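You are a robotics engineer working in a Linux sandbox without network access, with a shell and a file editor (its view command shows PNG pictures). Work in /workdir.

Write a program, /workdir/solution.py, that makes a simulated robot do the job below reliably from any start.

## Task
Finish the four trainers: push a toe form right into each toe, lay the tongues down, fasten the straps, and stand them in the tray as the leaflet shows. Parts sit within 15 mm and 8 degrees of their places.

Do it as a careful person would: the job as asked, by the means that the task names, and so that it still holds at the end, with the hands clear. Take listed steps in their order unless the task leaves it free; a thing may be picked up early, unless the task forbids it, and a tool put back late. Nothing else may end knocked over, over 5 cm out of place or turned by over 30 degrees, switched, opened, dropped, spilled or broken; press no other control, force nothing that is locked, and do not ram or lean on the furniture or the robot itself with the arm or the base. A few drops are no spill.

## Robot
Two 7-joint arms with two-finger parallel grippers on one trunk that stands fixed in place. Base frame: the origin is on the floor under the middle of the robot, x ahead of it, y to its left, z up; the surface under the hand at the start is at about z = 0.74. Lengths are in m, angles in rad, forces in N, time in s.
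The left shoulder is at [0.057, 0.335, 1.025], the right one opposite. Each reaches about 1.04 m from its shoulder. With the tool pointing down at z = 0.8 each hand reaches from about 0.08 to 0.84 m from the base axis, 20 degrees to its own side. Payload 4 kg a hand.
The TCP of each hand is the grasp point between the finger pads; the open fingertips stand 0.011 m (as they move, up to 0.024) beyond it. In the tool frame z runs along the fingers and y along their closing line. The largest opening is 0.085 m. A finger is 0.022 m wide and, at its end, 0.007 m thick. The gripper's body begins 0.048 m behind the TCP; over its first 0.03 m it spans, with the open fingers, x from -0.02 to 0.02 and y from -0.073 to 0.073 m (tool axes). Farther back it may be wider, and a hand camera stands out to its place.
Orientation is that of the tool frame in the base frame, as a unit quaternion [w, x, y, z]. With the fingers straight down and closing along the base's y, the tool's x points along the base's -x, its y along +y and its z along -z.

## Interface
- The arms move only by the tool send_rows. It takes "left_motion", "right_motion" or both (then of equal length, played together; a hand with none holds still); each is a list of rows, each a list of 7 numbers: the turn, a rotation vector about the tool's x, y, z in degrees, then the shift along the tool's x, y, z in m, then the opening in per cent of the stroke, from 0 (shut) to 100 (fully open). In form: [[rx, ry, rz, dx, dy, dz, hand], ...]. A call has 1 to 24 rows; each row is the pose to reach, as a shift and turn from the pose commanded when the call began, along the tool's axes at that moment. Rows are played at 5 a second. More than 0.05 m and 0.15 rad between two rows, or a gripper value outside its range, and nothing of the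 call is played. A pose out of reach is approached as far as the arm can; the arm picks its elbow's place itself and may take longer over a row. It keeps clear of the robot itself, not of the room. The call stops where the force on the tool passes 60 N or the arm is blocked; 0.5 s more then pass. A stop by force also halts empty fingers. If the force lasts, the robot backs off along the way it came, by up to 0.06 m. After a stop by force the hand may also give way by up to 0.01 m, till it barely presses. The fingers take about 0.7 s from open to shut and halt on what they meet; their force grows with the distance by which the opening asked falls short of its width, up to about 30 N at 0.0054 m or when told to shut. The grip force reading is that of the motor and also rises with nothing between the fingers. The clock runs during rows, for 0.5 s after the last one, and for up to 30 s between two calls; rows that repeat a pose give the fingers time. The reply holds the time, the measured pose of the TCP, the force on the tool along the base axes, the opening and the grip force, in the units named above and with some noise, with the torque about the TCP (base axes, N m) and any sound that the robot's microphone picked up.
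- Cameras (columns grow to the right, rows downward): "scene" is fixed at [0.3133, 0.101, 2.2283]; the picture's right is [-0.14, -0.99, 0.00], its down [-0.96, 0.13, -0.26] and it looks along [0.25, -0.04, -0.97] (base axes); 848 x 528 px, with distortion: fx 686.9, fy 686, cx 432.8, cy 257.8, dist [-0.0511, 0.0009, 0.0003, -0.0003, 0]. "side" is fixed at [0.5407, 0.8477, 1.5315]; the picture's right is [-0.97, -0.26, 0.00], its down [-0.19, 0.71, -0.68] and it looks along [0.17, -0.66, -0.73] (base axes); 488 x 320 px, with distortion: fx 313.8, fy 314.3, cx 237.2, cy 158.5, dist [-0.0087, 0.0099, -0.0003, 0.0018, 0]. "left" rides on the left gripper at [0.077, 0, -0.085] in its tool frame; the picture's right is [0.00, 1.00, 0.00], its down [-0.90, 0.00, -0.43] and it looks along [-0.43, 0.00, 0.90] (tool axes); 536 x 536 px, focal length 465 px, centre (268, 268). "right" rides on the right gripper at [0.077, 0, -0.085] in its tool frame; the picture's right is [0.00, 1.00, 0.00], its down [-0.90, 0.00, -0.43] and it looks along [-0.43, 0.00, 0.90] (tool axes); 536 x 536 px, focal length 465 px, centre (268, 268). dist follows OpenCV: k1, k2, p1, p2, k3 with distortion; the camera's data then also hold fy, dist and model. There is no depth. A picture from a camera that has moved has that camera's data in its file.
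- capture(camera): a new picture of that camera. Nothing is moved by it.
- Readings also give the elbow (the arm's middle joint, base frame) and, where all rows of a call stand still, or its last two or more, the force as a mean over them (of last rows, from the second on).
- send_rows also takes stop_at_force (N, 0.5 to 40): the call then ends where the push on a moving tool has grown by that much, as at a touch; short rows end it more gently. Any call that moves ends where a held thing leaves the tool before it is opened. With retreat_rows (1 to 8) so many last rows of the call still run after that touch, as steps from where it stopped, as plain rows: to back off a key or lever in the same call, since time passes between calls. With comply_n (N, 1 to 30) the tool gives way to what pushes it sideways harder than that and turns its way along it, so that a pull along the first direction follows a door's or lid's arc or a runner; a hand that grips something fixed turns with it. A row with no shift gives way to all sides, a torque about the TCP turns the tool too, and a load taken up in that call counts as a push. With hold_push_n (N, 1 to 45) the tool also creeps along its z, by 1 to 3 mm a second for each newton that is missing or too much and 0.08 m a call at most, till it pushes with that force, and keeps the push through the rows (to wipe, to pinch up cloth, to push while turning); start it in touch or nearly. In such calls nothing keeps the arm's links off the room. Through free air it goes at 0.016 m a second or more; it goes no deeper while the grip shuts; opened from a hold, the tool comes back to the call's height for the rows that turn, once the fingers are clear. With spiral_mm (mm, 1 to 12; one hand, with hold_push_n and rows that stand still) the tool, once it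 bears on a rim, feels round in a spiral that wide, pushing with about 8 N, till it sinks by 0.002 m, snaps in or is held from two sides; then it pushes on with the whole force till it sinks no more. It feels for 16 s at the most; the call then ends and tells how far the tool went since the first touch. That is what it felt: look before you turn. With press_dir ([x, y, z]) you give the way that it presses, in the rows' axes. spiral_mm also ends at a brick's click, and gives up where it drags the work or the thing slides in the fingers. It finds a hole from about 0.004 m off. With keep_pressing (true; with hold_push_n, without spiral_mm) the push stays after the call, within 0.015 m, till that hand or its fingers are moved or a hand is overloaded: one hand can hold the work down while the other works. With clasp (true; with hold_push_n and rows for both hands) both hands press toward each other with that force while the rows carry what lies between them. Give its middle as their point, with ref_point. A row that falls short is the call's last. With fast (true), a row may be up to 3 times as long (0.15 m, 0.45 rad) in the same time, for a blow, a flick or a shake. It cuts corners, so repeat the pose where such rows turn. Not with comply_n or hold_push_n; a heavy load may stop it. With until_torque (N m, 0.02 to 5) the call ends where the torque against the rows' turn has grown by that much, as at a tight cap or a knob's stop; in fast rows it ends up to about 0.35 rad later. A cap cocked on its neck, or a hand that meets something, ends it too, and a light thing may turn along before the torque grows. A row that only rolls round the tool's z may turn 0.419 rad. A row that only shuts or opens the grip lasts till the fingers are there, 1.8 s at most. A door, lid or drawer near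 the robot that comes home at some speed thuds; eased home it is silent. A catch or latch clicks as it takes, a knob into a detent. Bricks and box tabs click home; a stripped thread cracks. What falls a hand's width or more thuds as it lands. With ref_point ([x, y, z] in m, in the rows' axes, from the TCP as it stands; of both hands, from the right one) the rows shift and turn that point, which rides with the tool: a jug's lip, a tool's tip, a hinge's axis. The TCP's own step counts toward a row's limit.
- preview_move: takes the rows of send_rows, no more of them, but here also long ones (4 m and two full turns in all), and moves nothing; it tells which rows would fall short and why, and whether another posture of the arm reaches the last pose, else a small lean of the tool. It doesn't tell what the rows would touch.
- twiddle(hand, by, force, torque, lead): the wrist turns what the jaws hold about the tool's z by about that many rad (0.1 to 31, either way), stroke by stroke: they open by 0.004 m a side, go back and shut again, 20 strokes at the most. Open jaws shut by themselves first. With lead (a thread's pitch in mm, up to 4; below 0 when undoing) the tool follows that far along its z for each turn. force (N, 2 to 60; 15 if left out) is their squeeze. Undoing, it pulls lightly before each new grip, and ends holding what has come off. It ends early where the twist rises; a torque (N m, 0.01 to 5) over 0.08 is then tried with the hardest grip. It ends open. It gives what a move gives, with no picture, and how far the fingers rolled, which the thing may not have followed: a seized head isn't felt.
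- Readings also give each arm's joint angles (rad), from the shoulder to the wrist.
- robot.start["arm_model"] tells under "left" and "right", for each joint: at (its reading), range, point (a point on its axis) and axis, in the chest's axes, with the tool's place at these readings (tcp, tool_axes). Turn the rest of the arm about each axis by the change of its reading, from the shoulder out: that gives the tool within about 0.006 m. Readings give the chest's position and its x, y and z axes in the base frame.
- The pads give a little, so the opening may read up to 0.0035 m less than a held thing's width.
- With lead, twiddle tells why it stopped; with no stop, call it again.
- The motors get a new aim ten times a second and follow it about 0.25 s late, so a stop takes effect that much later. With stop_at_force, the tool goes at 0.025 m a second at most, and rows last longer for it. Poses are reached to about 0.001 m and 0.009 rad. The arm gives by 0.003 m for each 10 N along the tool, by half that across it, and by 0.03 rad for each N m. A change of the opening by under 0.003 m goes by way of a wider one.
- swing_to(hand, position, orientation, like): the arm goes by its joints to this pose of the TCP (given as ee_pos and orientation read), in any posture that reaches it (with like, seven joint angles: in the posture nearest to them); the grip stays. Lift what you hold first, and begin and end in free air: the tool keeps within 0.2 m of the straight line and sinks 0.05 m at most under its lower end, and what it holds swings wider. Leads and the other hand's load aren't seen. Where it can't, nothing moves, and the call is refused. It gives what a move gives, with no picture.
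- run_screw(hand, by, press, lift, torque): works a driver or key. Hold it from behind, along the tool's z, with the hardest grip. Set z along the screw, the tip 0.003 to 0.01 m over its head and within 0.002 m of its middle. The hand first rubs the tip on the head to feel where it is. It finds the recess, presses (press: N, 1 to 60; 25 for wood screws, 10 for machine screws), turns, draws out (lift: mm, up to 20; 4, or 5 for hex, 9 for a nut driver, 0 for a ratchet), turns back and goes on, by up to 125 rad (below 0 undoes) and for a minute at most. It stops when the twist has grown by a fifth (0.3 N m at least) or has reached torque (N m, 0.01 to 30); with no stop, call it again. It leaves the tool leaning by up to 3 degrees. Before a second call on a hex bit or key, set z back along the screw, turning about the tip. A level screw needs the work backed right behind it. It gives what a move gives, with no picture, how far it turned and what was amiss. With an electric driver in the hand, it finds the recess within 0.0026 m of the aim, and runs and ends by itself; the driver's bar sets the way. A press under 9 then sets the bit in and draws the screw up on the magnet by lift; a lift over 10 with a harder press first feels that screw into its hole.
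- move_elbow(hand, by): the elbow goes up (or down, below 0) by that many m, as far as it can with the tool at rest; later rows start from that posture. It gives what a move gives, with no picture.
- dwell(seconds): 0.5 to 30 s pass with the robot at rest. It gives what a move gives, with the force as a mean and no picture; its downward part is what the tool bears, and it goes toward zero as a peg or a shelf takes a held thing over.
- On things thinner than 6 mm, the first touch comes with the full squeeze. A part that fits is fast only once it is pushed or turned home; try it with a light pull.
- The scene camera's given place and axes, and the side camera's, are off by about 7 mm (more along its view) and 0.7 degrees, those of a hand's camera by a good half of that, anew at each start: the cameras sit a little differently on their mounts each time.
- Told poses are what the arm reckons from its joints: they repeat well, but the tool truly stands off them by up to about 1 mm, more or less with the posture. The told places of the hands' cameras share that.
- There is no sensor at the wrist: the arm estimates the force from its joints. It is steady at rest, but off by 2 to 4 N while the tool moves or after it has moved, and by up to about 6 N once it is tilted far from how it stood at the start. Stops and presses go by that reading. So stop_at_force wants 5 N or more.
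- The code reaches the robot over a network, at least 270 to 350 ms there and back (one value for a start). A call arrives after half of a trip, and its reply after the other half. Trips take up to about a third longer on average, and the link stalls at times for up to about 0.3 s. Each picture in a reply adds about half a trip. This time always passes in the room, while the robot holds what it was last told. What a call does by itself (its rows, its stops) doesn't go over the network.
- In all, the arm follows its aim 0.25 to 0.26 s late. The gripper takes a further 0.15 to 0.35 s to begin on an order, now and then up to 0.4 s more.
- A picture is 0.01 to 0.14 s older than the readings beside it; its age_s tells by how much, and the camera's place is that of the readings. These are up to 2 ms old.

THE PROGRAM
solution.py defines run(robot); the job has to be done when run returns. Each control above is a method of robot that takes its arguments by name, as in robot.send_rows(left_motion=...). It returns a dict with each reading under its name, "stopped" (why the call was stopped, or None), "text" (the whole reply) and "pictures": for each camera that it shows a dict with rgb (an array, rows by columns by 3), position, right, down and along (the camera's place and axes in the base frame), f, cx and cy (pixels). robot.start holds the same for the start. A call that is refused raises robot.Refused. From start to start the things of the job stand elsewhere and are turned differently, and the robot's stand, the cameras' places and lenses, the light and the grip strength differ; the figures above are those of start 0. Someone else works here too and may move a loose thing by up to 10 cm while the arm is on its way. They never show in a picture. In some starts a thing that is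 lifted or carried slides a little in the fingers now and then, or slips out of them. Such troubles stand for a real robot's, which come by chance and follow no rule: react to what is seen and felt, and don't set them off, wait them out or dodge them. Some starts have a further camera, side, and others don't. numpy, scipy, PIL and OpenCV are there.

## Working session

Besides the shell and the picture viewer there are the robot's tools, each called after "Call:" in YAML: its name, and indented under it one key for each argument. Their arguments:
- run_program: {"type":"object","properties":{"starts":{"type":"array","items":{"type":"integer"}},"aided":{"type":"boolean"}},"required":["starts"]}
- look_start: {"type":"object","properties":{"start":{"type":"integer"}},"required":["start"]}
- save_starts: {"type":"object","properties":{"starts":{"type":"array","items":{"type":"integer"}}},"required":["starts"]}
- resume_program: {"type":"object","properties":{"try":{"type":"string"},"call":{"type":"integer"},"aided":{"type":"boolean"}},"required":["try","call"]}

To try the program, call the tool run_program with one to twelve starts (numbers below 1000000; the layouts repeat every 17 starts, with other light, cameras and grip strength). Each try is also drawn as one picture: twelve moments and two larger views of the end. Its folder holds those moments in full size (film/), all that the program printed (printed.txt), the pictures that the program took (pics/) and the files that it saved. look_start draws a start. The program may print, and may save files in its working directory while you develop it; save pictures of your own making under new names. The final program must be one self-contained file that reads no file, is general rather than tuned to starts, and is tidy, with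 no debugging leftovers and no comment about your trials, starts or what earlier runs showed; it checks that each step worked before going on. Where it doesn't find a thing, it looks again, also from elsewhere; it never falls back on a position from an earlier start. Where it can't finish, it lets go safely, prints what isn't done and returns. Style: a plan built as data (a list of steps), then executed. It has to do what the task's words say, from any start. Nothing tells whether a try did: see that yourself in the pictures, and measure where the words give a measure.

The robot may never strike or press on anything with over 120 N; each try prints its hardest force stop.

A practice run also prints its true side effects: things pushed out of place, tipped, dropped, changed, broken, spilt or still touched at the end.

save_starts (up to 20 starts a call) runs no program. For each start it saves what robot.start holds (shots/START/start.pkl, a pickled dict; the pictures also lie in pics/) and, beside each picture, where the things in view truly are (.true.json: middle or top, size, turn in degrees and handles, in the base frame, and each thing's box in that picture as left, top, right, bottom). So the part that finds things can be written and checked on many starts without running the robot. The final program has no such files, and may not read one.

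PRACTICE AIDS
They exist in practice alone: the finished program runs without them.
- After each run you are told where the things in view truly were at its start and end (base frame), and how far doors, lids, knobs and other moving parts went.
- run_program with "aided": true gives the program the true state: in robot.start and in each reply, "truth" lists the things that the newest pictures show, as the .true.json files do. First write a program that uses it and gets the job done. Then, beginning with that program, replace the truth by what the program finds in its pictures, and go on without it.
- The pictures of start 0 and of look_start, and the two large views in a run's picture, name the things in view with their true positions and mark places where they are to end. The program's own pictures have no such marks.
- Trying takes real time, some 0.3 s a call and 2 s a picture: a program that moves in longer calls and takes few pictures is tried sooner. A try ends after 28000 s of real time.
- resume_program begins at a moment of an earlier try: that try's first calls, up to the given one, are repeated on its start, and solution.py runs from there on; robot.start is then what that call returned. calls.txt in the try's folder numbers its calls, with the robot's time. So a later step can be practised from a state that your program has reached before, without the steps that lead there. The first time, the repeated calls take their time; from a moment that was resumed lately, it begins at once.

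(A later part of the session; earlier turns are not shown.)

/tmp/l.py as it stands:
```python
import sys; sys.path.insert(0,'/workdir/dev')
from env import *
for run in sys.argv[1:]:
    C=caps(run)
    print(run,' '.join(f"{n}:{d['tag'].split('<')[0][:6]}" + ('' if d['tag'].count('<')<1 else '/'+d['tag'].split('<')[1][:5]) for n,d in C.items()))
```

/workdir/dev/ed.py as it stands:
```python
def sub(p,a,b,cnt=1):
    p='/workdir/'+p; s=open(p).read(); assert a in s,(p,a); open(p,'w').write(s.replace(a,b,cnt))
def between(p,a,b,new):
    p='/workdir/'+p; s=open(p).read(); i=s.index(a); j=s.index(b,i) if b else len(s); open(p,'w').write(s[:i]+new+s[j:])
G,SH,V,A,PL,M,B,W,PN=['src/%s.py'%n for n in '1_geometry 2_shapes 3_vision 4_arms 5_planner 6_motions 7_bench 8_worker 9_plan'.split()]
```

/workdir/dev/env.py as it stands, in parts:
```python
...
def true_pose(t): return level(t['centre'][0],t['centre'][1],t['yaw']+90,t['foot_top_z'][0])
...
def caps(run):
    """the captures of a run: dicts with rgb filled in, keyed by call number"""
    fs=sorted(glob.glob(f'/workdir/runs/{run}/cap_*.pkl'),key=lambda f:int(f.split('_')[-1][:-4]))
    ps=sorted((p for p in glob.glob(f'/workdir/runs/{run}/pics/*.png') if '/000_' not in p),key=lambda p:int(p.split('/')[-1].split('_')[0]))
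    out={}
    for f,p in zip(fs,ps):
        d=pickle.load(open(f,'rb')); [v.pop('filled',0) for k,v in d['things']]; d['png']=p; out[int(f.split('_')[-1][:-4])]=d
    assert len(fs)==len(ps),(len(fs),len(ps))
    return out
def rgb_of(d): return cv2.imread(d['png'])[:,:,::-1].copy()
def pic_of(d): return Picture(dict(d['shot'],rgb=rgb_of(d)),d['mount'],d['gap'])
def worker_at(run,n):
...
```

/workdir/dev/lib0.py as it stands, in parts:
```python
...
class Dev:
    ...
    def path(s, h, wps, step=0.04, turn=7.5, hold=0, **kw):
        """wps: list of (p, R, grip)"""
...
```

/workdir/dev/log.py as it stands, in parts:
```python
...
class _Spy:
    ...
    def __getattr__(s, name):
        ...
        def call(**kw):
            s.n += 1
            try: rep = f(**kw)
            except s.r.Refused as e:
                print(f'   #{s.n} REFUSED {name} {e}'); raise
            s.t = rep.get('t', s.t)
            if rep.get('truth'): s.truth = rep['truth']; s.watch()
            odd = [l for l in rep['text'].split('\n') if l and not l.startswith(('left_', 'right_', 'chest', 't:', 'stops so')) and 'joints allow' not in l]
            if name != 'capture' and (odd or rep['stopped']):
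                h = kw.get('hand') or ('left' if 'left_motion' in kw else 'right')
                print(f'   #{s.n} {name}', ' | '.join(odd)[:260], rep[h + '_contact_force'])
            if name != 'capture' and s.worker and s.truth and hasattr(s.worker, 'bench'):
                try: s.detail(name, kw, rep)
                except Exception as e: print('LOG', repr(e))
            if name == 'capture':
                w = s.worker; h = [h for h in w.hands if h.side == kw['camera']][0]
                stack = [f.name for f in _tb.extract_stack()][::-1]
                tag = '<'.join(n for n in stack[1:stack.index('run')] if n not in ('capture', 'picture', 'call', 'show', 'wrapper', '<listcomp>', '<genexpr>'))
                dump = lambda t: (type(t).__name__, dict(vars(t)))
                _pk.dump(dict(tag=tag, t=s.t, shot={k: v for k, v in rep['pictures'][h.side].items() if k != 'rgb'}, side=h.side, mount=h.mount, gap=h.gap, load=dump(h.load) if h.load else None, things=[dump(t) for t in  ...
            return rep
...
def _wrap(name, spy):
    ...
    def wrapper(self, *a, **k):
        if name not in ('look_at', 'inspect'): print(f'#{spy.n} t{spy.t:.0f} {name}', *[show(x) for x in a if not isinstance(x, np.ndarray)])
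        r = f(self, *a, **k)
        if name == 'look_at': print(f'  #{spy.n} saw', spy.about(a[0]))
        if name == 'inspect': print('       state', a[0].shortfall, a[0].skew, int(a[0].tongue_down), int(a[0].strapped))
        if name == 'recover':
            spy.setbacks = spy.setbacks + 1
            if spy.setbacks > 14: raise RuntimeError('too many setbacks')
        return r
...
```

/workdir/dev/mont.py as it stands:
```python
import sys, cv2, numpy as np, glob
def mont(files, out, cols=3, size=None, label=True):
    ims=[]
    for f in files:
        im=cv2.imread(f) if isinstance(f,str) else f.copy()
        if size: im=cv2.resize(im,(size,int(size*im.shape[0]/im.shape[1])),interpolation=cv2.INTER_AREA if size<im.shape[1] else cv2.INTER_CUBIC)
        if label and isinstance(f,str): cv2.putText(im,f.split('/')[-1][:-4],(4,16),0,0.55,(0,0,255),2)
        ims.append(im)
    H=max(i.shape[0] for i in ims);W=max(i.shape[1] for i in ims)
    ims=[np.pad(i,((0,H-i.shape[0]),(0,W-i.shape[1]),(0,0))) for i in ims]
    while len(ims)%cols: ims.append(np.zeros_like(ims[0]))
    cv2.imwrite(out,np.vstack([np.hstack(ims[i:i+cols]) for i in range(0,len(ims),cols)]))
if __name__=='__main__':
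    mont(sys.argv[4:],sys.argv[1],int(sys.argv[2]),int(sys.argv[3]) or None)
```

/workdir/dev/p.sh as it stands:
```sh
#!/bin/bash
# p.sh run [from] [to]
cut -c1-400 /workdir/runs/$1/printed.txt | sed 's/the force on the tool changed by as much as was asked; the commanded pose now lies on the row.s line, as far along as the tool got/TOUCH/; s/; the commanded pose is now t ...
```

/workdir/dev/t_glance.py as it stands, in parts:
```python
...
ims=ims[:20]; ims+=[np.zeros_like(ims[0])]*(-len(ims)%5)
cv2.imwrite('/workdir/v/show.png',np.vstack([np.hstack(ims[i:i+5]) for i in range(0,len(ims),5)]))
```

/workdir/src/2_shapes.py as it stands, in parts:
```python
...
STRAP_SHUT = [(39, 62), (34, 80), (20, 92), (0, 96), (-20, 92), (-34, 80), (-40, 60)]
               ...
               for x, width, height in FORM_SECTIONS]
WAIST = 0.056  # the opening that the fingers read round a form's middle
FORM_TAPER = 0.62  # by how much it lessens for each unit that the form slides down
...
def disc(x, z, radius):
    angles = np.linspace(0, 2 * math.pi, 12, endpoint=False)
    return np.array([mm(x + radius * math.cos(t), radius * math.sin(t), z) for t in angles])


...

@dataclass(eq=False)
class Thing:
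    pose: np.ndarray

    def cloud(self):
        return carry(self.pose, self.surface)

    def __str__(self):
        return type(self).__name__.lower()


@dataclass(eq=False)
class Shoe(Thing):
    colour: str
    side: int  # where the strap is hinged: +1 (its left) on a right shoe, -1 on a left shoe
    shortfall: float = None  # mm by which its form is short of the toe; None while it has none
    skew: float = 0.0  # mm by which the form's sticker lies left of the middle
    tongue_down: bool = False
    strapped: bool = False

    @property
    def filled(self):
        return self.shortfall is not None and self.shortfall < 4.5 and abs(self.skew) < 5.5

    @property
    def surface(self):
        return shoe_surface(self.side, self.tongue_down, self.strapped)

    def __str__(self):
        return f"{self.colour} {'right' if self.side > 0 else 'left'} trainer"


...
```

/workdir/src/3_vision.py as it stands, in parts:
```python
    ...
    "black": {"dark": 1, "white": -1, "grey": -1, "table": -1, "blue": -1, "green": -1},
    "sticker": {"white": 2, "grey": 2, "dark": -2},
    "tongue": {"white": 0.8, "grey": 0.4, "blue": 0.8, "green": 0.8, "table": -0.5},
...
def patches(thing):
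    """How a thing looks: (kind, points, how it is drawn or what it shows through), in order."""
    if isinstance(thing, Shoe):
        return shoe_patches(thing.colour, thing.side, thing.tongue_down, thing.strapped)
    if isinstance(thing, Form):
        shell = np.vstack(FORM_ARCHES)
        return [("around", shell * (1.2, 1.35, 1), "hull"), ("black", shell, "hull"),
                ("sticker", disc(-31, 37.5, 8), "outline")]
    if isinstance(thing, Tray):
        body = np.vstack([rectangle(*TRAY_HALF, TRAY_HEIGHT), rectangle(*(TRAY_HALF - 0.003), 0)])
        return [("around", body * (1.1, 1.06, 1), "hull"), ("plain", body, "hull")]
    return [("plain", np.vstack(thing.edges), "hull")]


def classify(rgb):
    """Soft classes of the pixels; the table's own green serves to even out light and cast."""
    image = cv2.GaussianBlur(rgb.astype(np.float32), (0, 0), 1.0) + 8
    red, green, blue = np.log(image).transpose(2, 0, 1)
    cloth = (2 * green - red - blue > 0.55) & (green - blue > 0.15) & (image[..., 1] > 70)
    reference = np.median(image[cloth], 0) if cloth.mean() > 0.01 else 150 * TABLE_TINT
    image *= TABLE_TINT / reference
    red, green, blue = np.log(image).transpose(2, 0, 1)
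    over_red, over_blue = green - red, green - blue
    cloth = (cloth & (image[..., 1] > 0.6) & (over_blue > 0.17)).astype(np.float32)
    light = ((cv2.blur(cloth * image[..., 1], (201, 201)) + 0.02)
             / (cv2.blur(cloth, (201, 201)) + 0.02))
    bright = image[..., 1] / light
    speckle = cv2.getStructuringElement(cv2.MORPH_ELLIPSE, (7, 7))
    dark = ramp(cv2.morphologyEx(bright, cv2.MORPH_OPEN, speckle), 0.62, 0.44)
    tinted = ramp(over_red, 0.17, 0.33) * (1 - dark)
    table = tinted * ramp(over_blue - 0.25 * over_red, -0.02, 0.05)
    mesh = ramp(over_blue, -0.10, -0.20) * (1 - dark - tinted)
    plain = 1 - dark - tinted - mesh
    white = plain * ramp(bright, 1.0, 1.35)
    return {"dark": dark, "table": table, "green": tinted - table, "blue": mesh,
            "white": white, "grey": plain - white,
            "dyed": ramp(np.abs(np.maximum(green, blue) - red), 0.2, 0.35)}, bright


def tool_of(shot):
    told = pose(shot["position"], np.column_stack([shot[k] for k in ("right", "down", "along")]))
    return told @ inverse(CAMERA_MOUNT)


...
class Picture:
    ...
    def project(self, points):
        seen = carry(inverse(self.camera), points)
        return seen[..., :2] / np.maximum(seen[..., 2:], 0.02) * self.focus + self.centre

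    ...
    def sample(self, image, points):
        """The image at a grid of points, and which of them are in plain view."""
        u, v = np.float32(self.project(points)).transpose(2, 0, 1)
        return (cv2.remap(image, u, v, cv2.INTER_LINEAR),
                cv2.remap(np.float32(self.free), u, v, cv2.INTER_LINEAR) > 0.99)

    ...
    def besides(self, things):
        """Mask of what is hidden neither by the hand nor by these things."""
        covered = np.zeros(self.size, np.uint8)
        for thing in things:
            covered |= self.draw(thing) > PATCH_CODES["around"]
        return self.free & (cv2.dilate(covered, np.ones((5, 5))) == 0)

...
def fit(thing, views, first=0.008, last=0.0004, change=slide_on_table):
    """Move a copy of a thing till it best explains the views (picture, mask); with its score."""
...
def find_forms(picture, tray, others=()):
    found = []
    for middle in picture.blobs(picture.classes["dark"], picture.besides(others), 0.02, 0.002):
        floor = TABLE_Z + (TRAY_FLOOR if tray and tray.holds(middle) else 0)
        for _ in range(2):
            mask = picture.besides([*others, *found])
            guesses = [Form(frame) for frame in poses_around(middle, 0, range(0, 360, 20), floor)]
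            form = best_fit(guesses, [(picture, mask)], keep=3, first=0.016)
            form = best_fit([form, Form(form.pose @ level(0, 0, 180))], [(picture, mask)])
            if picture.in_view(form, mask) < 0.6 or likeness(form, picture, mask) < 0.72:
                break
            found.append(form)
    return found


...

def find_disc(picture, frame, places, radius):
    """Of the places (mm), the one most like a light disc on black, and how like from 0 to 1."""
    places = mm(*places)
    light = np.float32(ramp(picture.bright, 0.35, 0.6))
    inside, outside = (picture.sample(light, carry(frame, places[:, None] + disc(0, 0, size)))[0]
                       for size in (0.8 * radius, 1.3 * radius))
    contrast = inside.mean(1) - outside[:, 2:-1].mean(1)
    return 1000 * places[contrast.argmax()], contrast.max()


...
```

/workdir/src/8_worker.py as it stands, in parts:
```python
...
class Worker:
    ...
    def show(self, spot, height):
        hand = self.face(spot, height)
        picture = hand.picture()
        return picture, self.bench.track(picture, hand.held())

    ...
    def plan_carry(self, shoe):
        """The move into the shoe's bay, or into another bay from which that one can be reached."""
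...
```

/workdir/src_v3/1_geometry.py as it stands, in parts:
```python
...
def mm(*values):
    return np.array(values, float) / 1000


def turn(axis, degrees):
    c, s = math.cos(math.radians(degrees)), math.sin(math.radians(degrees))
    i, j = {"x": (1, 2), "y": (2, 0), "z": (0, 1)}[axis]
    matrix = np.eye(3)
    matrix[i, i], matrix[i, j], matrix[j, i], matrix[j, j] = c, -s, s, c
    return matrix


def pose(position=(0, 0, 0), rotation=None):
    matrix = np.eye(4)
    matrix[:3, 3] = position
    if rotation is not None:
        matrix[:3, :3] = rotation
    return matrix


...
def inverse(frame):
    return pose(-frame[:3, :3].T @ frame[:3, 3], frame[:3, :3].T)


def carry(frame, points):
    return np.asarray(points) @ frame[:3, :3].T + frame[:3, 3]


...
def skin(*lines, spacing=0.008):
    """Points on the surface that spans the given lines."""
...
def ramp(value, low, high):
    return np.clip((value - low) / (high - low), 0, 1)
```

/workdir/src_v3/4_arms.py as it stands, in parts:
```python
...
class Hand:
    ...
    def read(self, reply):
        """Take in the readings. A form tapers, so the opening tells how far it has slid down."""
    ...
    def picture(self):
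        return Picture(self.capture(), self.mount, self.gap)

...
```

```bash
cd /workdir && cat > /tmp/g.py <<'E'
exec(open('/workdir/dev/env.py').read())
W,B,d=worker_at('026_start122',525)
sh=[s for s in B.shoes if str(s).startswith('green right')][0]; print([(str(s),s.tongue_down,s.strapped) for s in B.shoes])
for st in (False,True):
    for s in B.shoes: s.strapped=st
    m=W.plan_carry(sh); print(st,m and m.cost)
ims=[]
import os
for run in sorted(os.listdir('runs')):
  if not run.startswith(('026','019','018')): continue
  seen=set(); o=[]
  for n,d in caps(run).items():
        if not d['tag'].startswith('look_at<inspect'): continue
        cam=tool_of(d['shot'])@d['mount']
        things=[globals()[k](**v) for k,v in d['things']]
        loose=[t for t in things if isinstance(t,(Shoe,Form))]
        aimed=cam[:3,3]+cam[:3,2]*0.34
        th=min((t for t in loose if isinstance(t,Shoe)),key=lambda t:math.dist(t.pose[:2,3],aimed[:2]))
        name=str(th); ts=[round(k['now']) for part in('tongue','strap') for k in d['truth'] if k['name']==name[:-7]+part]
        if len(ts)<2 or ts[0]>30: continue
        key=(name,ts[1]//10,round(th.pose[1,3],1))
        if key in seen: continue
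        seen.add(key); P=pic_of(d); th=fit(th,[(P,P.besides([t for t in loose if t is not th]))],0.004)[1]
        def share(im,*lines): return P.sample(im,carry(th.pose,skin(*lines,spacing=0.002))[None])[0].mean()
        L=[mm(*((x, th.side * y, z) for y, z in STRAP_SHUT[2:6])) for x in (-3, 7)]
        w=share(P.classes['white'],*L)
        o.append('%s%d:%.2f/%.2f/%.2f'%(name[0],ts[1],w,share(P.classes['dyed'],*L),share(P.bright,*L)))
        if ts[1]<8 and w<0.9 or ts[1]>8 and w>0.6:
            u,v=np.int32(P.project(carry(th.pose,mm(0,0,90)))); ims.append(cv2.resize(rgb_of(d)[max(v-110,0):v+110,max(u-150,0):u+150,::-1],(240,176))); cv2.putText(ims[-1],f'{run[9:]} {n} s{ts[1]}',(5,15),0,0.5,(0,0,255),2)
  if o: print(run,*o)
ims=ims[:15]; ims+=[np.zeros_like(ims[0])]*(-len(ims)%5)
cv2.imwrite('/workdir/v/show.png',np.vstack([np.hstack(ims[i:i+5]) for i in range(0,len(ims),5)]))
E
python3 /tmp/g.py
```

```text
[('blue left trainer', True, True), ('green left trainer', True, False), ('green right trainer', True, False), ('blue right trainer', True, True)]
False None
True 1.5512325882574998
019_start100 b87:0.58/0.36/1.22 b87:0.67/0.28/1.49 g87:0.46/0.53/1.86 b0:1.00/0.00/1.77 b0:1.00/0.00/1.95
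019_start104 b86:0.58/0.37/1.21 g86:0.49/0.50/1.75 g86:0.48/0.51/1.88 b0:1.00/0.00/1.86 g0:1.00/0.00/2.17 g64:0.50/0.49/1.88 g0:1.00/0.00/2.16 g0:1.00/0.00/1.74 g0:1.00/0.00/2.11
026_start105 b87:0.58/0.31/1.18 g87:0.50/0.49/1.74 g87:0.47/0.53/1.76 b0:1.00/0.00/1.81 g0:0.97/0.00/2.07 g0:1.00/0.00/1.82
026_start120 b87:0.56/0.37/1.26 g87:0.48/0.51/1.74 b0:1.00/0.00/1.96 g0:0.99/0.00/2.20 g0:0.96/0.00/2.11 b0:1.00/0.00/1.64
026_start122 b87:0.52/0.37/1.10 b86:0.57/0.35/1.19 g87:0.43/0.53/1.71 g87:0.44/0.52/1.67 b0:1.00/0.00/1.71 b0:0.96/0.00/1.71 g0:0.70/0.00/1.99 g0:0.74/0.00/1.86 g0:0.65/0.00/1.66 b0:0.95/0.00/1.81 b0:0.98/0.00/1.83
026_start126 g87:0.49/0.51/1.84 g0:1.00/0.00/2.29
026_start127 b87:0.51/0.38/1.13 b88:0.52/0.42/1.10 g87:0.47/0.52/1.87 g86:0.46/0.54/1.98 b0:1.00/0.00/1.74 g0:1.00/0.00/2.17 g0:1.00/0.00/2.40 g0:1.00/0.00/1.86 g0:1.00/0.00/2.18
```

View /workdir/v/show.png

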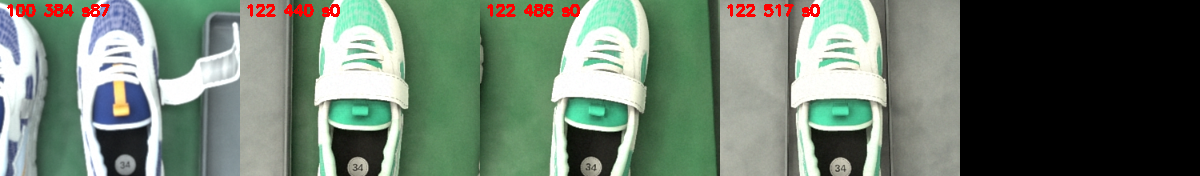

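```bash
cd /workdir && cp -r src src_v4 && cat > /tmp/ed1.py <<'E'
exec(open('/workdir/dev/ed.py').read())
# ---- vision
sub(V,'''    "sticker": {"white": 2, "grey": 2, "dark": -2},''','''    "gloss": {"dark": 1, "white": -1, "grey": 0.3, "table": -0.5, "blue": -1, "green": -1},
    "sticker": {"white": 2, "grey": 1, "dark": -2},''')
sub(V,'''("black", shell, "hull"),
                ("sticker", disc(-31, 37.5, 8), "outline")]''','''("black", shell, "hull"),
                ("gloss", shell * (0.8, 0.55, 0.6) + mm(-4, 0, 12), "hull"),
                ("sticker", disc(-31, 37.5, 8), "outline")]''')
sub(V,'''    reference = np.median(image[cloth], 0) if''','''    unclipped = ramp(image.min(2), 250, 228)
    reference = np.median(image[cloth], 0) if''')
sub(V,'''tinted = ramp(over_red, 0.17, 0.33) * (1 - dark)''','''tinted = ramp(over_red, 0.17, 0.33) * (1 - dark) * unclipped''')
sub(V,'''-0.20) * (1 - dark - tinted)''','''-0.20) * (1 - dark - tinted) * unclipped''')
sub(V,'''0.2, 0.35)}, bright''','''0.2, 0.35) * unclipped}, bright''')
sub(V,'''picture.besides(others), 0.02, 0.002)''','''picture.besides(others), 0.02, 0.0014)''')
between(V,'''


def find_disc''',None,'''

def find_disc(picture, frame, places, radius, dip=0):
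    """Of the places (mm), the one most like a light disc on black, and how like from 0 to 1."""
    places = mm(*places)
    light = np.float32(ramp(picture.bright, 0.35, 0.6))
    inside, outside = (
        picture.sample(light, carry(frame, places[:, None] + disc(0, 0, size) @ turn("y", -dip)))[0]
        for size in (0.8 * radius, 1.3 * radius))
    contrast = inside.mean(1) - outside[:, 2:-1].mean(1)
    return 1000 * places[contrast.argmax()], contrast.max()


def form_seat(picture, shoe):
    """How the form sits in a shoe, told by its sticker; None if the bare insole's label shows."""
    def best(xs, half_width, z, *shape):
        places = itertools.product(range(*xs), range(-half_width, half_width + 1), [z])
        return find_disc(picture, shoe.pose, places, *shape)

    (x, y, _), lying = best((-42, 25), 16, 61.5, 8)
    standing = best((-24, 2), 10, 109, 8, 50)[1]
    if max(lying, standing) > 0.55:
        return Seat(19 - x, y) if lying > standing else Seat(standing=True)
    return None if best((-67, -53), 6, 24, 9.8)[1] > 0.8 else Seat()


def closures(picture, shoe):
    """Whether a shoe's tongue lies down and its strap runs across it, as seen from above."""
    def dyed(*lines):
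        points = carry(shoe.pose, skin(*lines, spacing=0.002))
        return picture.sample(picture.classes["dyed"], points[None])[0].mean()

    tongue = dyed(*(mm((x, -15, z), (x, 15, z)) for x, z in ((-13, 93), (-23, 99))))
    uncovered = dyed(*(mm(*((x, shoe.side * y, z) for y, z in STRAP_SHUT[2:6])) for x in (-3, 7)))
    return bool(tongue > 0.4), bool(tongue > 0.4 and uncovered < 0.1)


''')
# ---- shapes
between(SH,'@dataclass(eq=False)\nclass Shoe','    @property\n    def surface','''@dataclass
class Seat:
    """How a form sits in a shoe."""

    shortfall: float = math.inf  # mm by which it is short of the toe
    skew: float = 0.0  # mm by which its sticker lies left of the middle
    standing: bool = False  # still nose down between the collars


@dataclass(eq=False)
class Shoe(Thing):
    colour: str
    side: int  # where the strap is hinged: +1 (its left) on a right shoe, -1 on a left shoe
    seat: Seat = None
    tongue_down: bool = False
    strapped: bool = False

    @property
    def filled(self):
        return bool(self.seat) and self.seat.shortfall < 4.5 and abs(self.seat.skew) < 5.5

''')
sub(SH,'WAIST = 0.056  # the opening that the fingers read round a form\'s middle','WAIST = 0.0493  # a form\'s width where it is gripped\nWAIST_HEIGHT = 0.015  # just under its shoulders, which keep it from sliding out')
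E
python3 /tmp/ed1.py; cat > /tmp/fixenv.py <<'E'
exec(open('/workdir/dev/ed.py').read())
sub('dev/env.py',"[v.pop('filled',0) for k,v in d['things']]","[v.pop(q,0) for k,v in d['things'] for q in ('filled','shortfall','skew','seat')]")
sub('dev/log.py',"dump = lambda t: (type(t).__name__, dict(vars(t)))","dump = lambda t: (type(t).__name__, {k: v for k, v in vars(t).items() if k != 'seat'})")
sub('dev/log.py',"print('       state', a[0].shortfall, a[0].skew,","print('       state', *(('None', 0) if not a[0].seat else ('UP', 0) if a[0].seat.standing else (a[0].seat.shortfall, a[0].seat.skew)),")
E
python3 /tmp/fixenv.py; cat > dev/t_inspect.py <<'E'
import sys; sys.path.insert(0,'/workdir/dev')
from env import *
seen=set(); rows=[]
for run in sys.argv[1:]:
    for n,d in caps(run).items():
        if not d['tag'].startswith('look_at<inspect') or d['load']: continue
        cam=tool_of(d['shot'])@d['mount']
        things=[globals()[k](**v) for k,v in d['things']]
        loose=[t for t in things if isinstance(t,(Shoe,Form))]
        aimed=cam[:3,3]+cam[:3,2]*0.34
        th=min((t for t in loose if isinstance(t,Shoe)),key=lambda t:math.dist(t.pose[:2,3],aimed[:2]))
        name=str(th); T=[t for t in d['truth'] if t['name']==name]
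        if not T or T[0]['tilt']>10: continue
        TP=true_pose(T[0]); ts=[round(k['now']) for part in('tongue','strap') for k in d['truth'] if k['name']==name[:-7]+part]
        if not ts or ts[0]<30: continue
        f=[(*(carry(inverse(TP),f['centre'])*1000).round().astype(int).tolist(),f['tilt']) for f in d['truth'] if f['name']=='toe form' and math.dist(f['centre'],T[0]['centre'])<0.075]
        key=(run,name,tuple((round(x[0]/5),round(x[3]/8)) for x in f))
        if key in seen: continue
        seen.add(key); P=pic_of(d)
        th.pose=TP; th=fit(th,[(P,P.besides([t for t in loose if t is not th]))],0.004)[1]
        b=lambda xs,h,z,*s: find_disc(P,th.pose,itertools.product(range(*xs),range(-h,h+1),[z]),*s)[1]
        s=form_seat(P,th)
        kind='empty' if not f else 'up' if f[0][3]>30 else 'pitched' if f[0][2]>46 else 'flat' if f[0][0]<46 else 'seated'
        rows.append((kind,b((-42,25),16,61.5,8),b((-24,2),10,109,8,50),b((-67,-53),6,24,9.8),run[9:],n,f,s))
for kind in ('empty','up','pitched','flat','seated'):
    R=[r for r in rows if r[0]==kind]; A=np.array([r[1:4] for r in R])
    if not R: continue
    print(kind,len(R),'lying',A[:,0].min().round(2),A[:,0].max().round(2),'standing',A[:,1].min().round(2),A[:,1].max().round(2),'diff',(A[:,0]-A[:,1]).min().round(2),(A[:,0]-A[:,1]).max().round(2),'label',A[:,2].min().round(2),A[:,2].max().round(2))
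    for r in R:
        s=r[-1]
        if (kind=='empty')!=(s is None) or s and s.standing!=(kind=='up') or s and kind!='up' and s.shortfall>99: print('   BAD',np.round(r[1:4],2),*r[4:])
E
python3 dev/t_inspect.py $(cd runs; ls -d 026_*)
```

```text
empty 38 lying 0.27 0.36 standing 0.0 0.29 diff 0.06 0.31 label 0.44 1.0
   BAD [0.36 0.29 0.44] 124 91 [] Seat(shortfall=inf, skew=0.0, standing=False)
up 21 lying 0.34 0.81 standing 0.05 0.96 diff -0.37 0.3 label 1.0 1.0
   BAD [0.81 0.63 1.  ] 105 281 [(-1, -1, 77, 48)] Seat(shortfall=np.float64(23.0), skew=np.float64(0.0), standing=False)
   BAD [0.72 0.59 1.  ] 105 389 [(-1, 1, 77, 48)] Seat(shortfall=np.float64(23.0), skew=np.float64(2.0), standing=False)
   BAD [0.7  0.59 1.  ] 122 308 [(-3, 1, 78, 50)] Seat(shortfall=np.float64(25.0), skew=np.float64(2.0), standing=False)
   BAD [0.37 0.23 1.  ] 124 43 [(-7, 6, 83, 79)] None
   BAD [0.34 0.05 1.  ] 124 125 [(-2, 3, 73, 108)] None
   BAD [0.77 0.51 1.  ] 127 301 [(-1, -1, 76, 47)] Seat(shortfall=np.float64(24.0), skew=np.float64(-1.0), standing=False)
   BAD [0.68 0.56 1.  ] 127 395 [(-1, 0, 77, 48)] Seat(shortfall=np.float64(25.0), skew=np.float64(-4.0), standing=False)
pitched 27 lying 0.27 0.98 standing 0.0 0.68 diff 0.16 0.98 label 0.51 1.0
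   BAD [0.27 0.1  0.51] 120 370 [(-20, -7, 51, 19)] Seat(shortfall=inf, skew=0.0, standing=False)
flat 11 lying 0.87 1.0 standing 0.43 0.91 diff -0.04 0.49 label 1.0 1.0
   BAD [0.87 0.91 1.  ] 127 433 [(40, 2, 43, 0)] Seat(shortfall=inf, skew=0.0, standing=True)
seated 18 lying 0.74 0.99 standing 0.34 0.82 diff 0.07 0.41 label 0.99 1.0
```

```bash
cd /workdir && cat > dev/crop.py <<'E'
import sys; sys.path.insert(0,'/workdir/dev')
from env import *
# crop.py cols run:n,n ... : the opening of the nearest shoe, rectified (toe up)
ims=[]
for a in sys.argv[2:]:
    run,ns=a.split(':'); C=caps(run)
    for n in ns.split(','):
        d=C[int(n)]; P=pic_of(d); aimed=P.camera[:3,3]+P.camera[:3,2]*0.34
        th=min((globals()[k](**v) for k,v in d['things'] if k=='Shoe'),key=lambda t:math.dist(t.pose[:2,3],aimed[:2]))
        T=[t for t in d['truth'] if t['name']==str(th)]; TP=true_pose(T[0]) if T else fit(th,[(P,P.free)])[1].pose
        g=np.stack(np.meshgrid(np.arange(0.06,-0.115,-0.0006),np.arange(0.05,-0.05,-0.0006),0.0615,indexing='ij'),-1)[:,:,0]
        im=P.sample(rgb_of(d),carry(TP,g))[0][:,:,::-1].copy(); cv2.putText(im,f'{run[9:]} {n}',(3,14),0,0.5,(0,0,255),2); ims.append(im)
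c=int(sys.argv[1]); ims+=[np.zeros_like(ims[0])]*(-len(ims)%c)
cv2.imwrite('/workdir/v/show.png',np.vstack([np.hstack(ims[i:i+c]) for i in range(0,len(ims),c)]))
E
python3 dev/crop.py 8 026_start105:281,389 026_start127:301,433 026_start124:43,125,91 026_start120:370
```

```text
(no output)
```

View /workdir/v/show.png

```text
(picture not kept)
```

```bash
cd /workdir && dev/p.sh 026_start124 1 22 | cut -c1-190; python3 /tmp/l.py 026_start124 | cut -c1-600; grep -c Seat src/*.py
```

```text
#14 t36 read_label
  #19 saw blue right (0.681,0.488,-2) err(1.5,0.2,-0.8) T/S [60.0, 86.0] = None 0.0 0 0
#19 t66 put_form_in blue right
  #21 saw form (0.978,0.515,11) err(1.2,-0.0,-1.2)
#21 t70 pick_form form [left cost 0.0 at [0.963 0.512 0.814] yaw 11 tilt 50 roll 0]
      INHAND #28 t84 pick_form:1560 l [0.963 0.512 0.813] g47.2 F[2.4, 0.2, -2.9] inhand [ -1.   1. -16.] dtilt -0 dyaw 0
   #37 row 9 (left hand): TOUCH [0.4, 2.7, 2.4]
  #43 saw blue right (0.677,0.488,-2) err(2.0,1.0,0.3) T/S [60.0, 88.0] form [-7.  6. 83.] t79 y24 = None 0.0 0 0
#43 t117 put_form_in blue right
  #45 saw form (0.892,0.302,-89) err(1.2,0.3,0.4)
#45 t121 nudge_form form [left cost 7.6 at [0.857 0.243 0.821] yaw -2 tilt 26 roll 0]
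      #52 TRUE MOVE toe form1 [0.891 0.302 0.76 ] -> [0.926 0.342 0.76 ] yaw -153.0 tilt 0
  #57 saw form (0.927,0.342,-63) err(1.2,-0.1,-0.4)
#57 t149 nudge_form form [left cost 5.3 at [0.916 0.279 0.82 ] yaw 1 tilt 38 roll 0]
      #64 TRUE MOVE toe form1 [0.926 0.342 0.76 ] -> [0.939 0.407 0.76 ] yaw -115.0 tilt 0
      #65 TRUE MOVE toe form1 [0.939 0.407 0.76 ] -> [0.939 0.414 0.76 ] yaw -111.0 tilt 0
  #70 saw form (0.940,0.414,-21) err(0.9,0.0,-0.4)
#70 t178 pick_form form [left cost 0.3 at [0.926 0.42  0.814] yaw -21 tilt 50 roll 0]
      INHAND #77 t193 pick_form:1560 l [0.926 0.42  0.814] g46.8 F[0.7, 2.3, -2.2] inhand [  0.   0. -17.] dtilt 1 dyaw -0
      INHAND #78 t198 begin:1415 l [0.612 0.49  0.944] g46.8 F[0.6, 1.9, -0.2] inhand [ -1.  -0. -11.] dtilt -0 dyaw -0
   #82 row 15 (left hand): TOUCH [2.3, 1.5, 0.6]
toe form in the blue right: the form did not go into the blue right
026_start124 3:survey 5:survey 7:survey 10:survey 12:survey 14:survey 16:read_l/surve 19:look_a/inspe 21:look_a/fetch 25:glance/pick_ 31:glance/put_f 43:look_a/inspe 45:look_a/fetch 50:glance/nudge 57:look_a/fetch 62:glance/nudge 70:look_a/fetch 74:glance/pick_ 80:glance/put_f 89:search/look_ 91:look_a/inspe 93:search/look_ 95:search/look_ 97:search/look_ 99:search/look_ 101:search/look_ 103:search/look_ 105:search/look_ 107:search/look_ 109:search/look_ 111:search/look_ 114:search/look_ 116:search/look_ 118:search/look_ 120:search/look_ 122:search/look_ 125:look_a/inspe 127:search/look_ 129:l
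src/1_geometry.py:0
src/2_shapes.py:2
src/3_vision.py:2
src/4_arms.py:0
src/5_planner.py:0
src/6_motions.py:0
src/7_bench.py:0
src/8_worker.py:0
src/9_plan.py:0
```

```bash
cd /workdir && cat > /tmp/ed2.py <<'E'
exec(open('/workdir/dev/ed.py').read())
between(V,'def find_disc','def closures','''def lightness(picture, frame, points):
    return picture.sample(np.float32(ramp(picture.bright, 0.35, 0.6)), carry(frame, points))[0]


def lattice(xs, ys, z):
    return np.stack(np.meshgrid(xs, ys, z, indexing="ij"), -1)[:, :, 0] / 1000


def find_disc(picture, frame, places, radius):
    """Of the places, the one most like a light disc on black, and how like from 0 to 1."""
    places = places.reshape(-1, 3)
    inside, outside = (lightness(picture, frame, places[:, None] + disc(0, 0, size))
                       for size in (0.8 * radius, 1.3 * radius))
    contrast = inside.mean(1) - outside[:, 2:-1].mean(1)
    return places[contrast.argmax()], contrast.max()


def form_seat(picture, shoe):
    """How the form sits in a shoe, told by its sticker; None if only the plain insole shows."""
    sticker, contrast = find_disc(picture, shoe.pose, lattice(range(-52, 25), range(-16, 17), 61.5), 8)
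    if contrast > 0.55:
        around = sticker + lattice(range(-9, 10), range(-5, 6), 0)
        length = (picture.sample(picture.bright, carry(shoe.pose, around))[0].max(1))
        length = (length > 0.6 * length.max()).sum()
        DBG[:] = contrast, length
        return Seat(19 - 1000 * sticker[0], 1000 * sticker[1]) if length > 12 else Seat(standing=True)
    if find_disc(picture, shoe.pose, lattice(range(-67, -53), range(-6, 7), 24), 9.8)[1] < 0.8:
        return Seat()
    front = picture.sample(picture.bright, carry(shoe.pose, lattice(range(-30, 12), range(-9, 10), 50)))[0]
    low, high = np.percentile(front, (5, 98))
    DBG[:] = contrast, high - low
    return Seat(standing=True) if high - low > 0.1 else None


DBG = [0, 0]


''')
between('dev/t_inspect.py','        b=lambda',None,'''        DBG[:]=-1,-1; s=form_seat(P,th)
        kind='empty' if not f else 'steep' if f[0][3]>60 else 'up' if f[0][3]>30 else 'pitched' if f[0][2]>46 else 'flat' if f[0][0]<46 else 'seated'
        front = P.sample(P.bright, carry(th.pose, lattice(range(-30, 12), range(-9, 10), 50)))[0]
        rows.append((kind,*DBG,np.std(front),run[9:],n,f,s))
for kind in ('empty','steep','up','pitched','flat','seated'):
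    R=[r for r in rows if r[0]==kind]; A=np.array([r[1:4] for r in R])
    if not R: continue
    print(kind,len(R),*[np.percentile(A[:,i],(0,10,50,90,100)).round(3) for i in range(3)])
    for r in R:
        s=r[-1]
        if (kind=='empty')!=(s is None) or s and s.standing!=(kind in('up','steep')) or s and not s.standing and s.shortfall>99: print('   BAD',np.round(r[1:4],2),*r[4:])
print([(r[6][0][0],int(r[7].shortfall)) for r in rows if r[0] in('seated','flat') and r[7] and r[7].shortfall<15])
''')
E
python3 /tmp/ed2.py; python3 dev/t_inspect.py $(cd runs; ls -d 026_* 019_*)
```

```text
empty 62 [-1.     0.275  0.278  0.291  0.329] [-1.     0.074  0.105  0.126  0.151] [0.015 0.022 0.032 0.037 0.046]
   BAD [0.28 0.1  0.03] 100 39 [] Seat(shortfall=inf, skew=0.0, standing=True)
   BAD [0.29 0.1  0.03] 100 107 [] Seat(shortfall=inf, skew=0.0, standing=True)
   BAD [0.28 0.1  0.03] 100 293 [] Seat(shortfall=inf, skew=0.0, standing=True)
   BAD [0.28 0.1  0.03] 101 192 [] Seat(shortfall=inf, skew=0.0, standing=True)
   BAD [0.29 0.12 0.04] 104 73 [] Seat(shortfall=inf, skew=0.0, standing=True)
   BAD [0.28 0.13 0.04] 104 215 [] Seat(shortfall=inf, skew=0.0, standing=True)
   BAD [0.3  0.12 0.04] 105 207 [] Seat(shortfall=inf, skew=0.0, standing=True)
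   BAD [0.28 0.13 0.04] 107 21 [] Seat(shortfall=inf, skew=0.0, standing=True)
   BAD [0.28 0.12 0.04] 107 74 [] Seat(shortfall=inf, skew=0.0, standing=True)
   BAD [0.28 0.12 0.03] 107 151 [] Seat(shortfall=inf, skew=0.0, standing=True)
   BAD [0.28 0.12 0.04] 107 328 [] Seat(shortfall=inf, skew=0.0, standing=True)
   BAD [0.27 0.14 0.04] 111 206 [] Seat(shortfall=inf, skew=0.0, standing=True)
   BAD [0.28 0.11 0.03] 12 156 [] Seat(shortfall=inf, skew=0.0, standing=True)
   BAD [-1.   -1.    0.03] 12 376 [] Seat(shortfall=inf, skew=0.0, standing=False)
   BAD [0.29 0.11 0.03] 102 257 [] Seat(shortfall=inf, skew=0.0, standing=True)
   BAD [0.28 0.11 0.03] 102 370 [] Seat(shortfall=inf, skew=0.0, standing=True)
   BAD [0.28 0.12 0.04] 105 146 [] Seat(shortfall=inf, skew=0.0, standing=True)
   BAD [0.28 0.11 0.03] 105 323 [] Seat(shortfall=inf, skew=0.0, standing=True)
   BAD [0.28 0.1  0.03] 120 328 [] Seat(shortfall=inf, skew=0.0, standing=True)
   BAD [0.29 0.12 0.03] 120 401 [] Seat(shortfall=inf, skew=0.0, standing=True)
   BAD [0.28 0.13 0.04] 121 19 [] Seat(shortfall=inf, skew=0.0, standing=True)
   BAD [0.28 0.15 0.05] 121 176 [] Seat(shortfall=inf, skew=0.0, standing=True)
   BAD [0.28 0.11 0.03] 121 400 [] Seat(shortfall=inf, skew=0.0, standing=True)
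   BAD [0.28 0.11 0.03] 122 134 [] Seat(shortfall=inf, skew=0.0, standing=True)
   BAD [0.28 0.11 0.03] 122 255 [] Seat(shortfall=inf, skew=0.0, standing=True)
   BAD [0.28 0.12 0.04] 123 82 [] Seat(shortfall=inf, skew=0.0, standing=True)
   BAD [0.33 0.11 0.03] 123 327 [] Seat(shortfall=inf, skew=0.0, standing=True)
   BAD [0.29 0.12 0.03] 123 475 [] Seat(shortfall=inf, skew=0.0, standing=True)
   BAD [0.28 0.13 0.04] 124 19 [] Seat(shortfall=inf, skew=0.0, standing=True)
   BAD [-1.   -1.    0.03] 124 91 [] Seat(shortfall=inf, skew=0.0, standing=False)
   BAD [0.28 0.11 0.03] 124 405 [] Seat(shortfall=inf, skew=0.0, standing=True)
   BAD [0.28 0.12 0.04] 125 363 [] Seat(shortfall=inf, skew=0.0, standing=True)
   BAD [0.28 0.12 0.04] 126 21 [] Seat(shortfall=inf, skew=0.0, standing=True)
   BAD [0.3  0.14 0.04] 126 101 [] Seat(shortfall=inf, skew=0.0, standing=True)
   BAD [0.27 0.11 0.03] 126 230 [] Seat(shortfall=inf, skew=0.0, standing=True)
   BAD [0.28 0.12 0.03] 126 316 [] Seat(shortfall=inf, skew=0.0, standing=True)
   BAD [0.28 0.12 0.03] 127 126 [] Seat(shortfall=inf, skew=0.0, standing=True)
   BAD [0.28 0.1  0.03] 127 276 [] Seat(shortfall=inf, skew=0.0, standing=True)
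   BAD [0.28 0.13 0.04] 127 322 [] Seat(shortfall=inf, skew=0.0, standing=True)
steep 2 [0.344 0.347 0.355 0.364 0.366] [0.33  0.346 0.408 0.471 0.487] [0.072 0.075 0.088 0.101 0.105]
up 21 [0.531 0.571 0.617 0.716 0.809] [1.01 5.   7.   8.   8.  ] [0.256 0.279 0.33  0.401 0.43 ]
pitched 43 [0.703 0.82  0.93  0.977 0.994] [12. 12. 13. 14. 15.] [0.09  0.209 0.441 0.539 0.605]
   BAD [ 0.97 12.    0.3 ] 107 43 [(-13, -1, 58, 19)] Seat(shortfall=inf, skew=0.0, standing=True)
   BAD [ 0.94 12.    0.38] 107 52 [(-11, -2, 57, 19)] Seat(shortfall=inf, skew=0.0, standing=True)
   BAD [ 0.98 12.    0.51] 102 244 [(-3, 2, 55, 16)] Seat(shortfall=inf, skew=0.0, standing=True)
   BAD [ 0.89 12.    0.51] 105 425 [(-10, 2, 57, 18)] Seat(shortfall=inf, skew=0.0, standing=True)
   BAD [ 0.97 12.    0.47] 121 163 [(-7, -1, 56, 17)] Seat(shortfall=inf, skew=0.0, standing=True)
   BAD [ 0.98 12.    0.48] 121 174 [(12, -1, 50, 11)] Seat(shortfall=inf, skew=0.0, standing=True)
   BAD [ 0.97 12.    0.35] 126 63 [(-12, -1, 58, 20)] Seat(shortfall=inf, skew=0.0, standing=True)
flat 13 [0.868 0.873 0.946 0.987 0.999] [13. 13. 13. 13. 14.] [0.24  0.279 0.434 0.534 0.538]
seated 28 [0.732 0.75  0.889 0.969 0.994] [10.  12.  13.5 16.  16. ] [0.061 0.064 0.075 0.099 0.156]
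   BAD [ 0.9 12.   0.1] 100 357 [(51, 0, 43, 1)] Seat(shortfall=inf, skew=0.0, standing=True)
   BAD [ 0.97 12.    0.08] 122 253 [(50, -1, 43, 1)] Seat(shortfall=inf, skew=0.0, standing=True)
   BAD [ 0.86 12.    0.09] 126 314 [(52, 1, 43, 1)] Seat(shortfall=inf, skew=0.0, standing=True)
   BAD [ 0.84 11.    0.1 ] 127 320 [(51, 1, 43, 1)] Seat(shortfall=inf, skew=0.0, standing=True)
   BAD [ 0.84 10.    0.16] 127 445 [(50, 0, 43, 1)] Seat(shortfall=inf, skew=0.0, standing=True)
[(51, 2), (51, 3), (50, 2), (50, 2), (50, 2), (50, 1), (50, 2), (51, 2), (53, -1), (52, 1), (51, 1), (50, 3), (51, 2), (51, 0), (50, 2), (50, 1), (51, 1), (43, 9), (49, 2), (51, 2), (50, 2), (51, 1), (51, 1), (41, 9), (48, 4), (40, 12)]
```

```bash
cd /workdir && cat > /tmp/ed2.py <<'E'
exec(open('/workdir/dev/ed.py').read())
between(V,'def lightness','def closures','''def lattice(xs, ys, z):
    return np.stack(np.meshgrid(xs, ys, z, indexing="ij"), -1)[:, :, 0] / 1000


def form_seat(picture, shoe):
    """How the form sits in a shoe, told by its sticker; None if only the plain insole shows."""
    def brightness(points):
        return picture.sample(picture.bright, carry(shoe.pose, points))[0]

    def find_disc(places, radius):
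        places = places.reshape(-1, 3)
        inside, outside = (ramp(brightness(places[:, None] + disc(0, 0, size)), 0.35, 0.6)
                           for size in (0.8 * radius, 1.3 * radius))
        contrasts = inside.mean(1) - outside[:, 2:-1].mean(1)
        return places[contrasts.argmax()], contrasts.max()

    sticker, contrast = find_disc(lattice(range(-52, 25), range(-16, 17), 61.5), 8)
    if contrast > 0.55:
        along = brightness(sticker + lattice(range(-9, 10), range(-5, 6), 0)).max(1)
        foreshortened = sticker[0] < 0.008 and (along > 0.6 * along.max()).sum() < 10
        return Seat(standing=True) if foreshortened else Seat(19 - 1000 * sticker[0], 1000 * sticker[1])
    front = brightness(lattice(range(-30, 12), range(-9, 10), 50))
    DBG[:] = contrast, np.std(front - cv2.GaussianBlur(front, (0, 0), 4))
    if np.std(front - cv2.GaussianBlur(front, (0, 0), 4)) < 0.022:
        return None
    insole_label = find_disc(lattice(range(-67, -53), range(-6, 7), 24), 9.8)[1]
    return Seat(standing=insole_label > 0.8)


DBG = [0, 0]


''')
sub('dev/t_inspect.py','np.std(front)','np.std(front - cv2.GaussianBlur(front, (0, 0), 4))')
sub('dev/t_inspect.py','''    for r in R:
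        s=r[-1]
        if (kind=='empty')!=(s is None) or s and s.standing!=(kind in('up','steep')) or s and not s.standing and s.shortfall>99: print('   BAD',np.round(r[1:4],2),*r[4:])''','''    bad=[r for r in R for s in [r[-1]] if (kind=='empty')!=(s is None) or s and s.standing!=(kind in('up','steep')) or s and not s.standing and s.shortfall>99]
    for r in bad[:4]: print('   BAD of',len(bad),np.round(r[1:4],3),*r[4:])''')
E
python3 /tmp/ed2.py; python3 dev/t_inspect.py $(cd runs; ls -d 026_* 019_*) | head -n -1
```

```text
empty 62 [0.278 0.278 0.278 0.294 0.359] [0.007 0.008 0.01  0.012 0.014] [0.007 0.008 0.01  0.012 0.014]
steep 2 [0.347 0.353 0.379 0.406 0.412] [0.041 0.043 0.051 0.058 0.06 ] [0.041 0.043 0.051 0.058 0.06 ]
up 21 [-1. -1. -1. -1. -1.] [-1. -1. -1. -1. -1.] [0.136 0.147 0.177 0.221 0.25 ]
pitched 43 [-1. -1. -1. -1. -1.] [-1. -1. -1. -1. -1.] [0.08  0.155 0.206 0.264 0.3  ]
flat 13 [-1. -1. -1. -1. -1.] [-1. -1. -1. -1. -1.] [0.141 0.163 0.241 0.298 0.319]
seated 28 [-1. -1. -1. -1. -1.] [-1. -1. -1. -1. -1.] [0.038 0.039 0.049 0.062 0.106]
```

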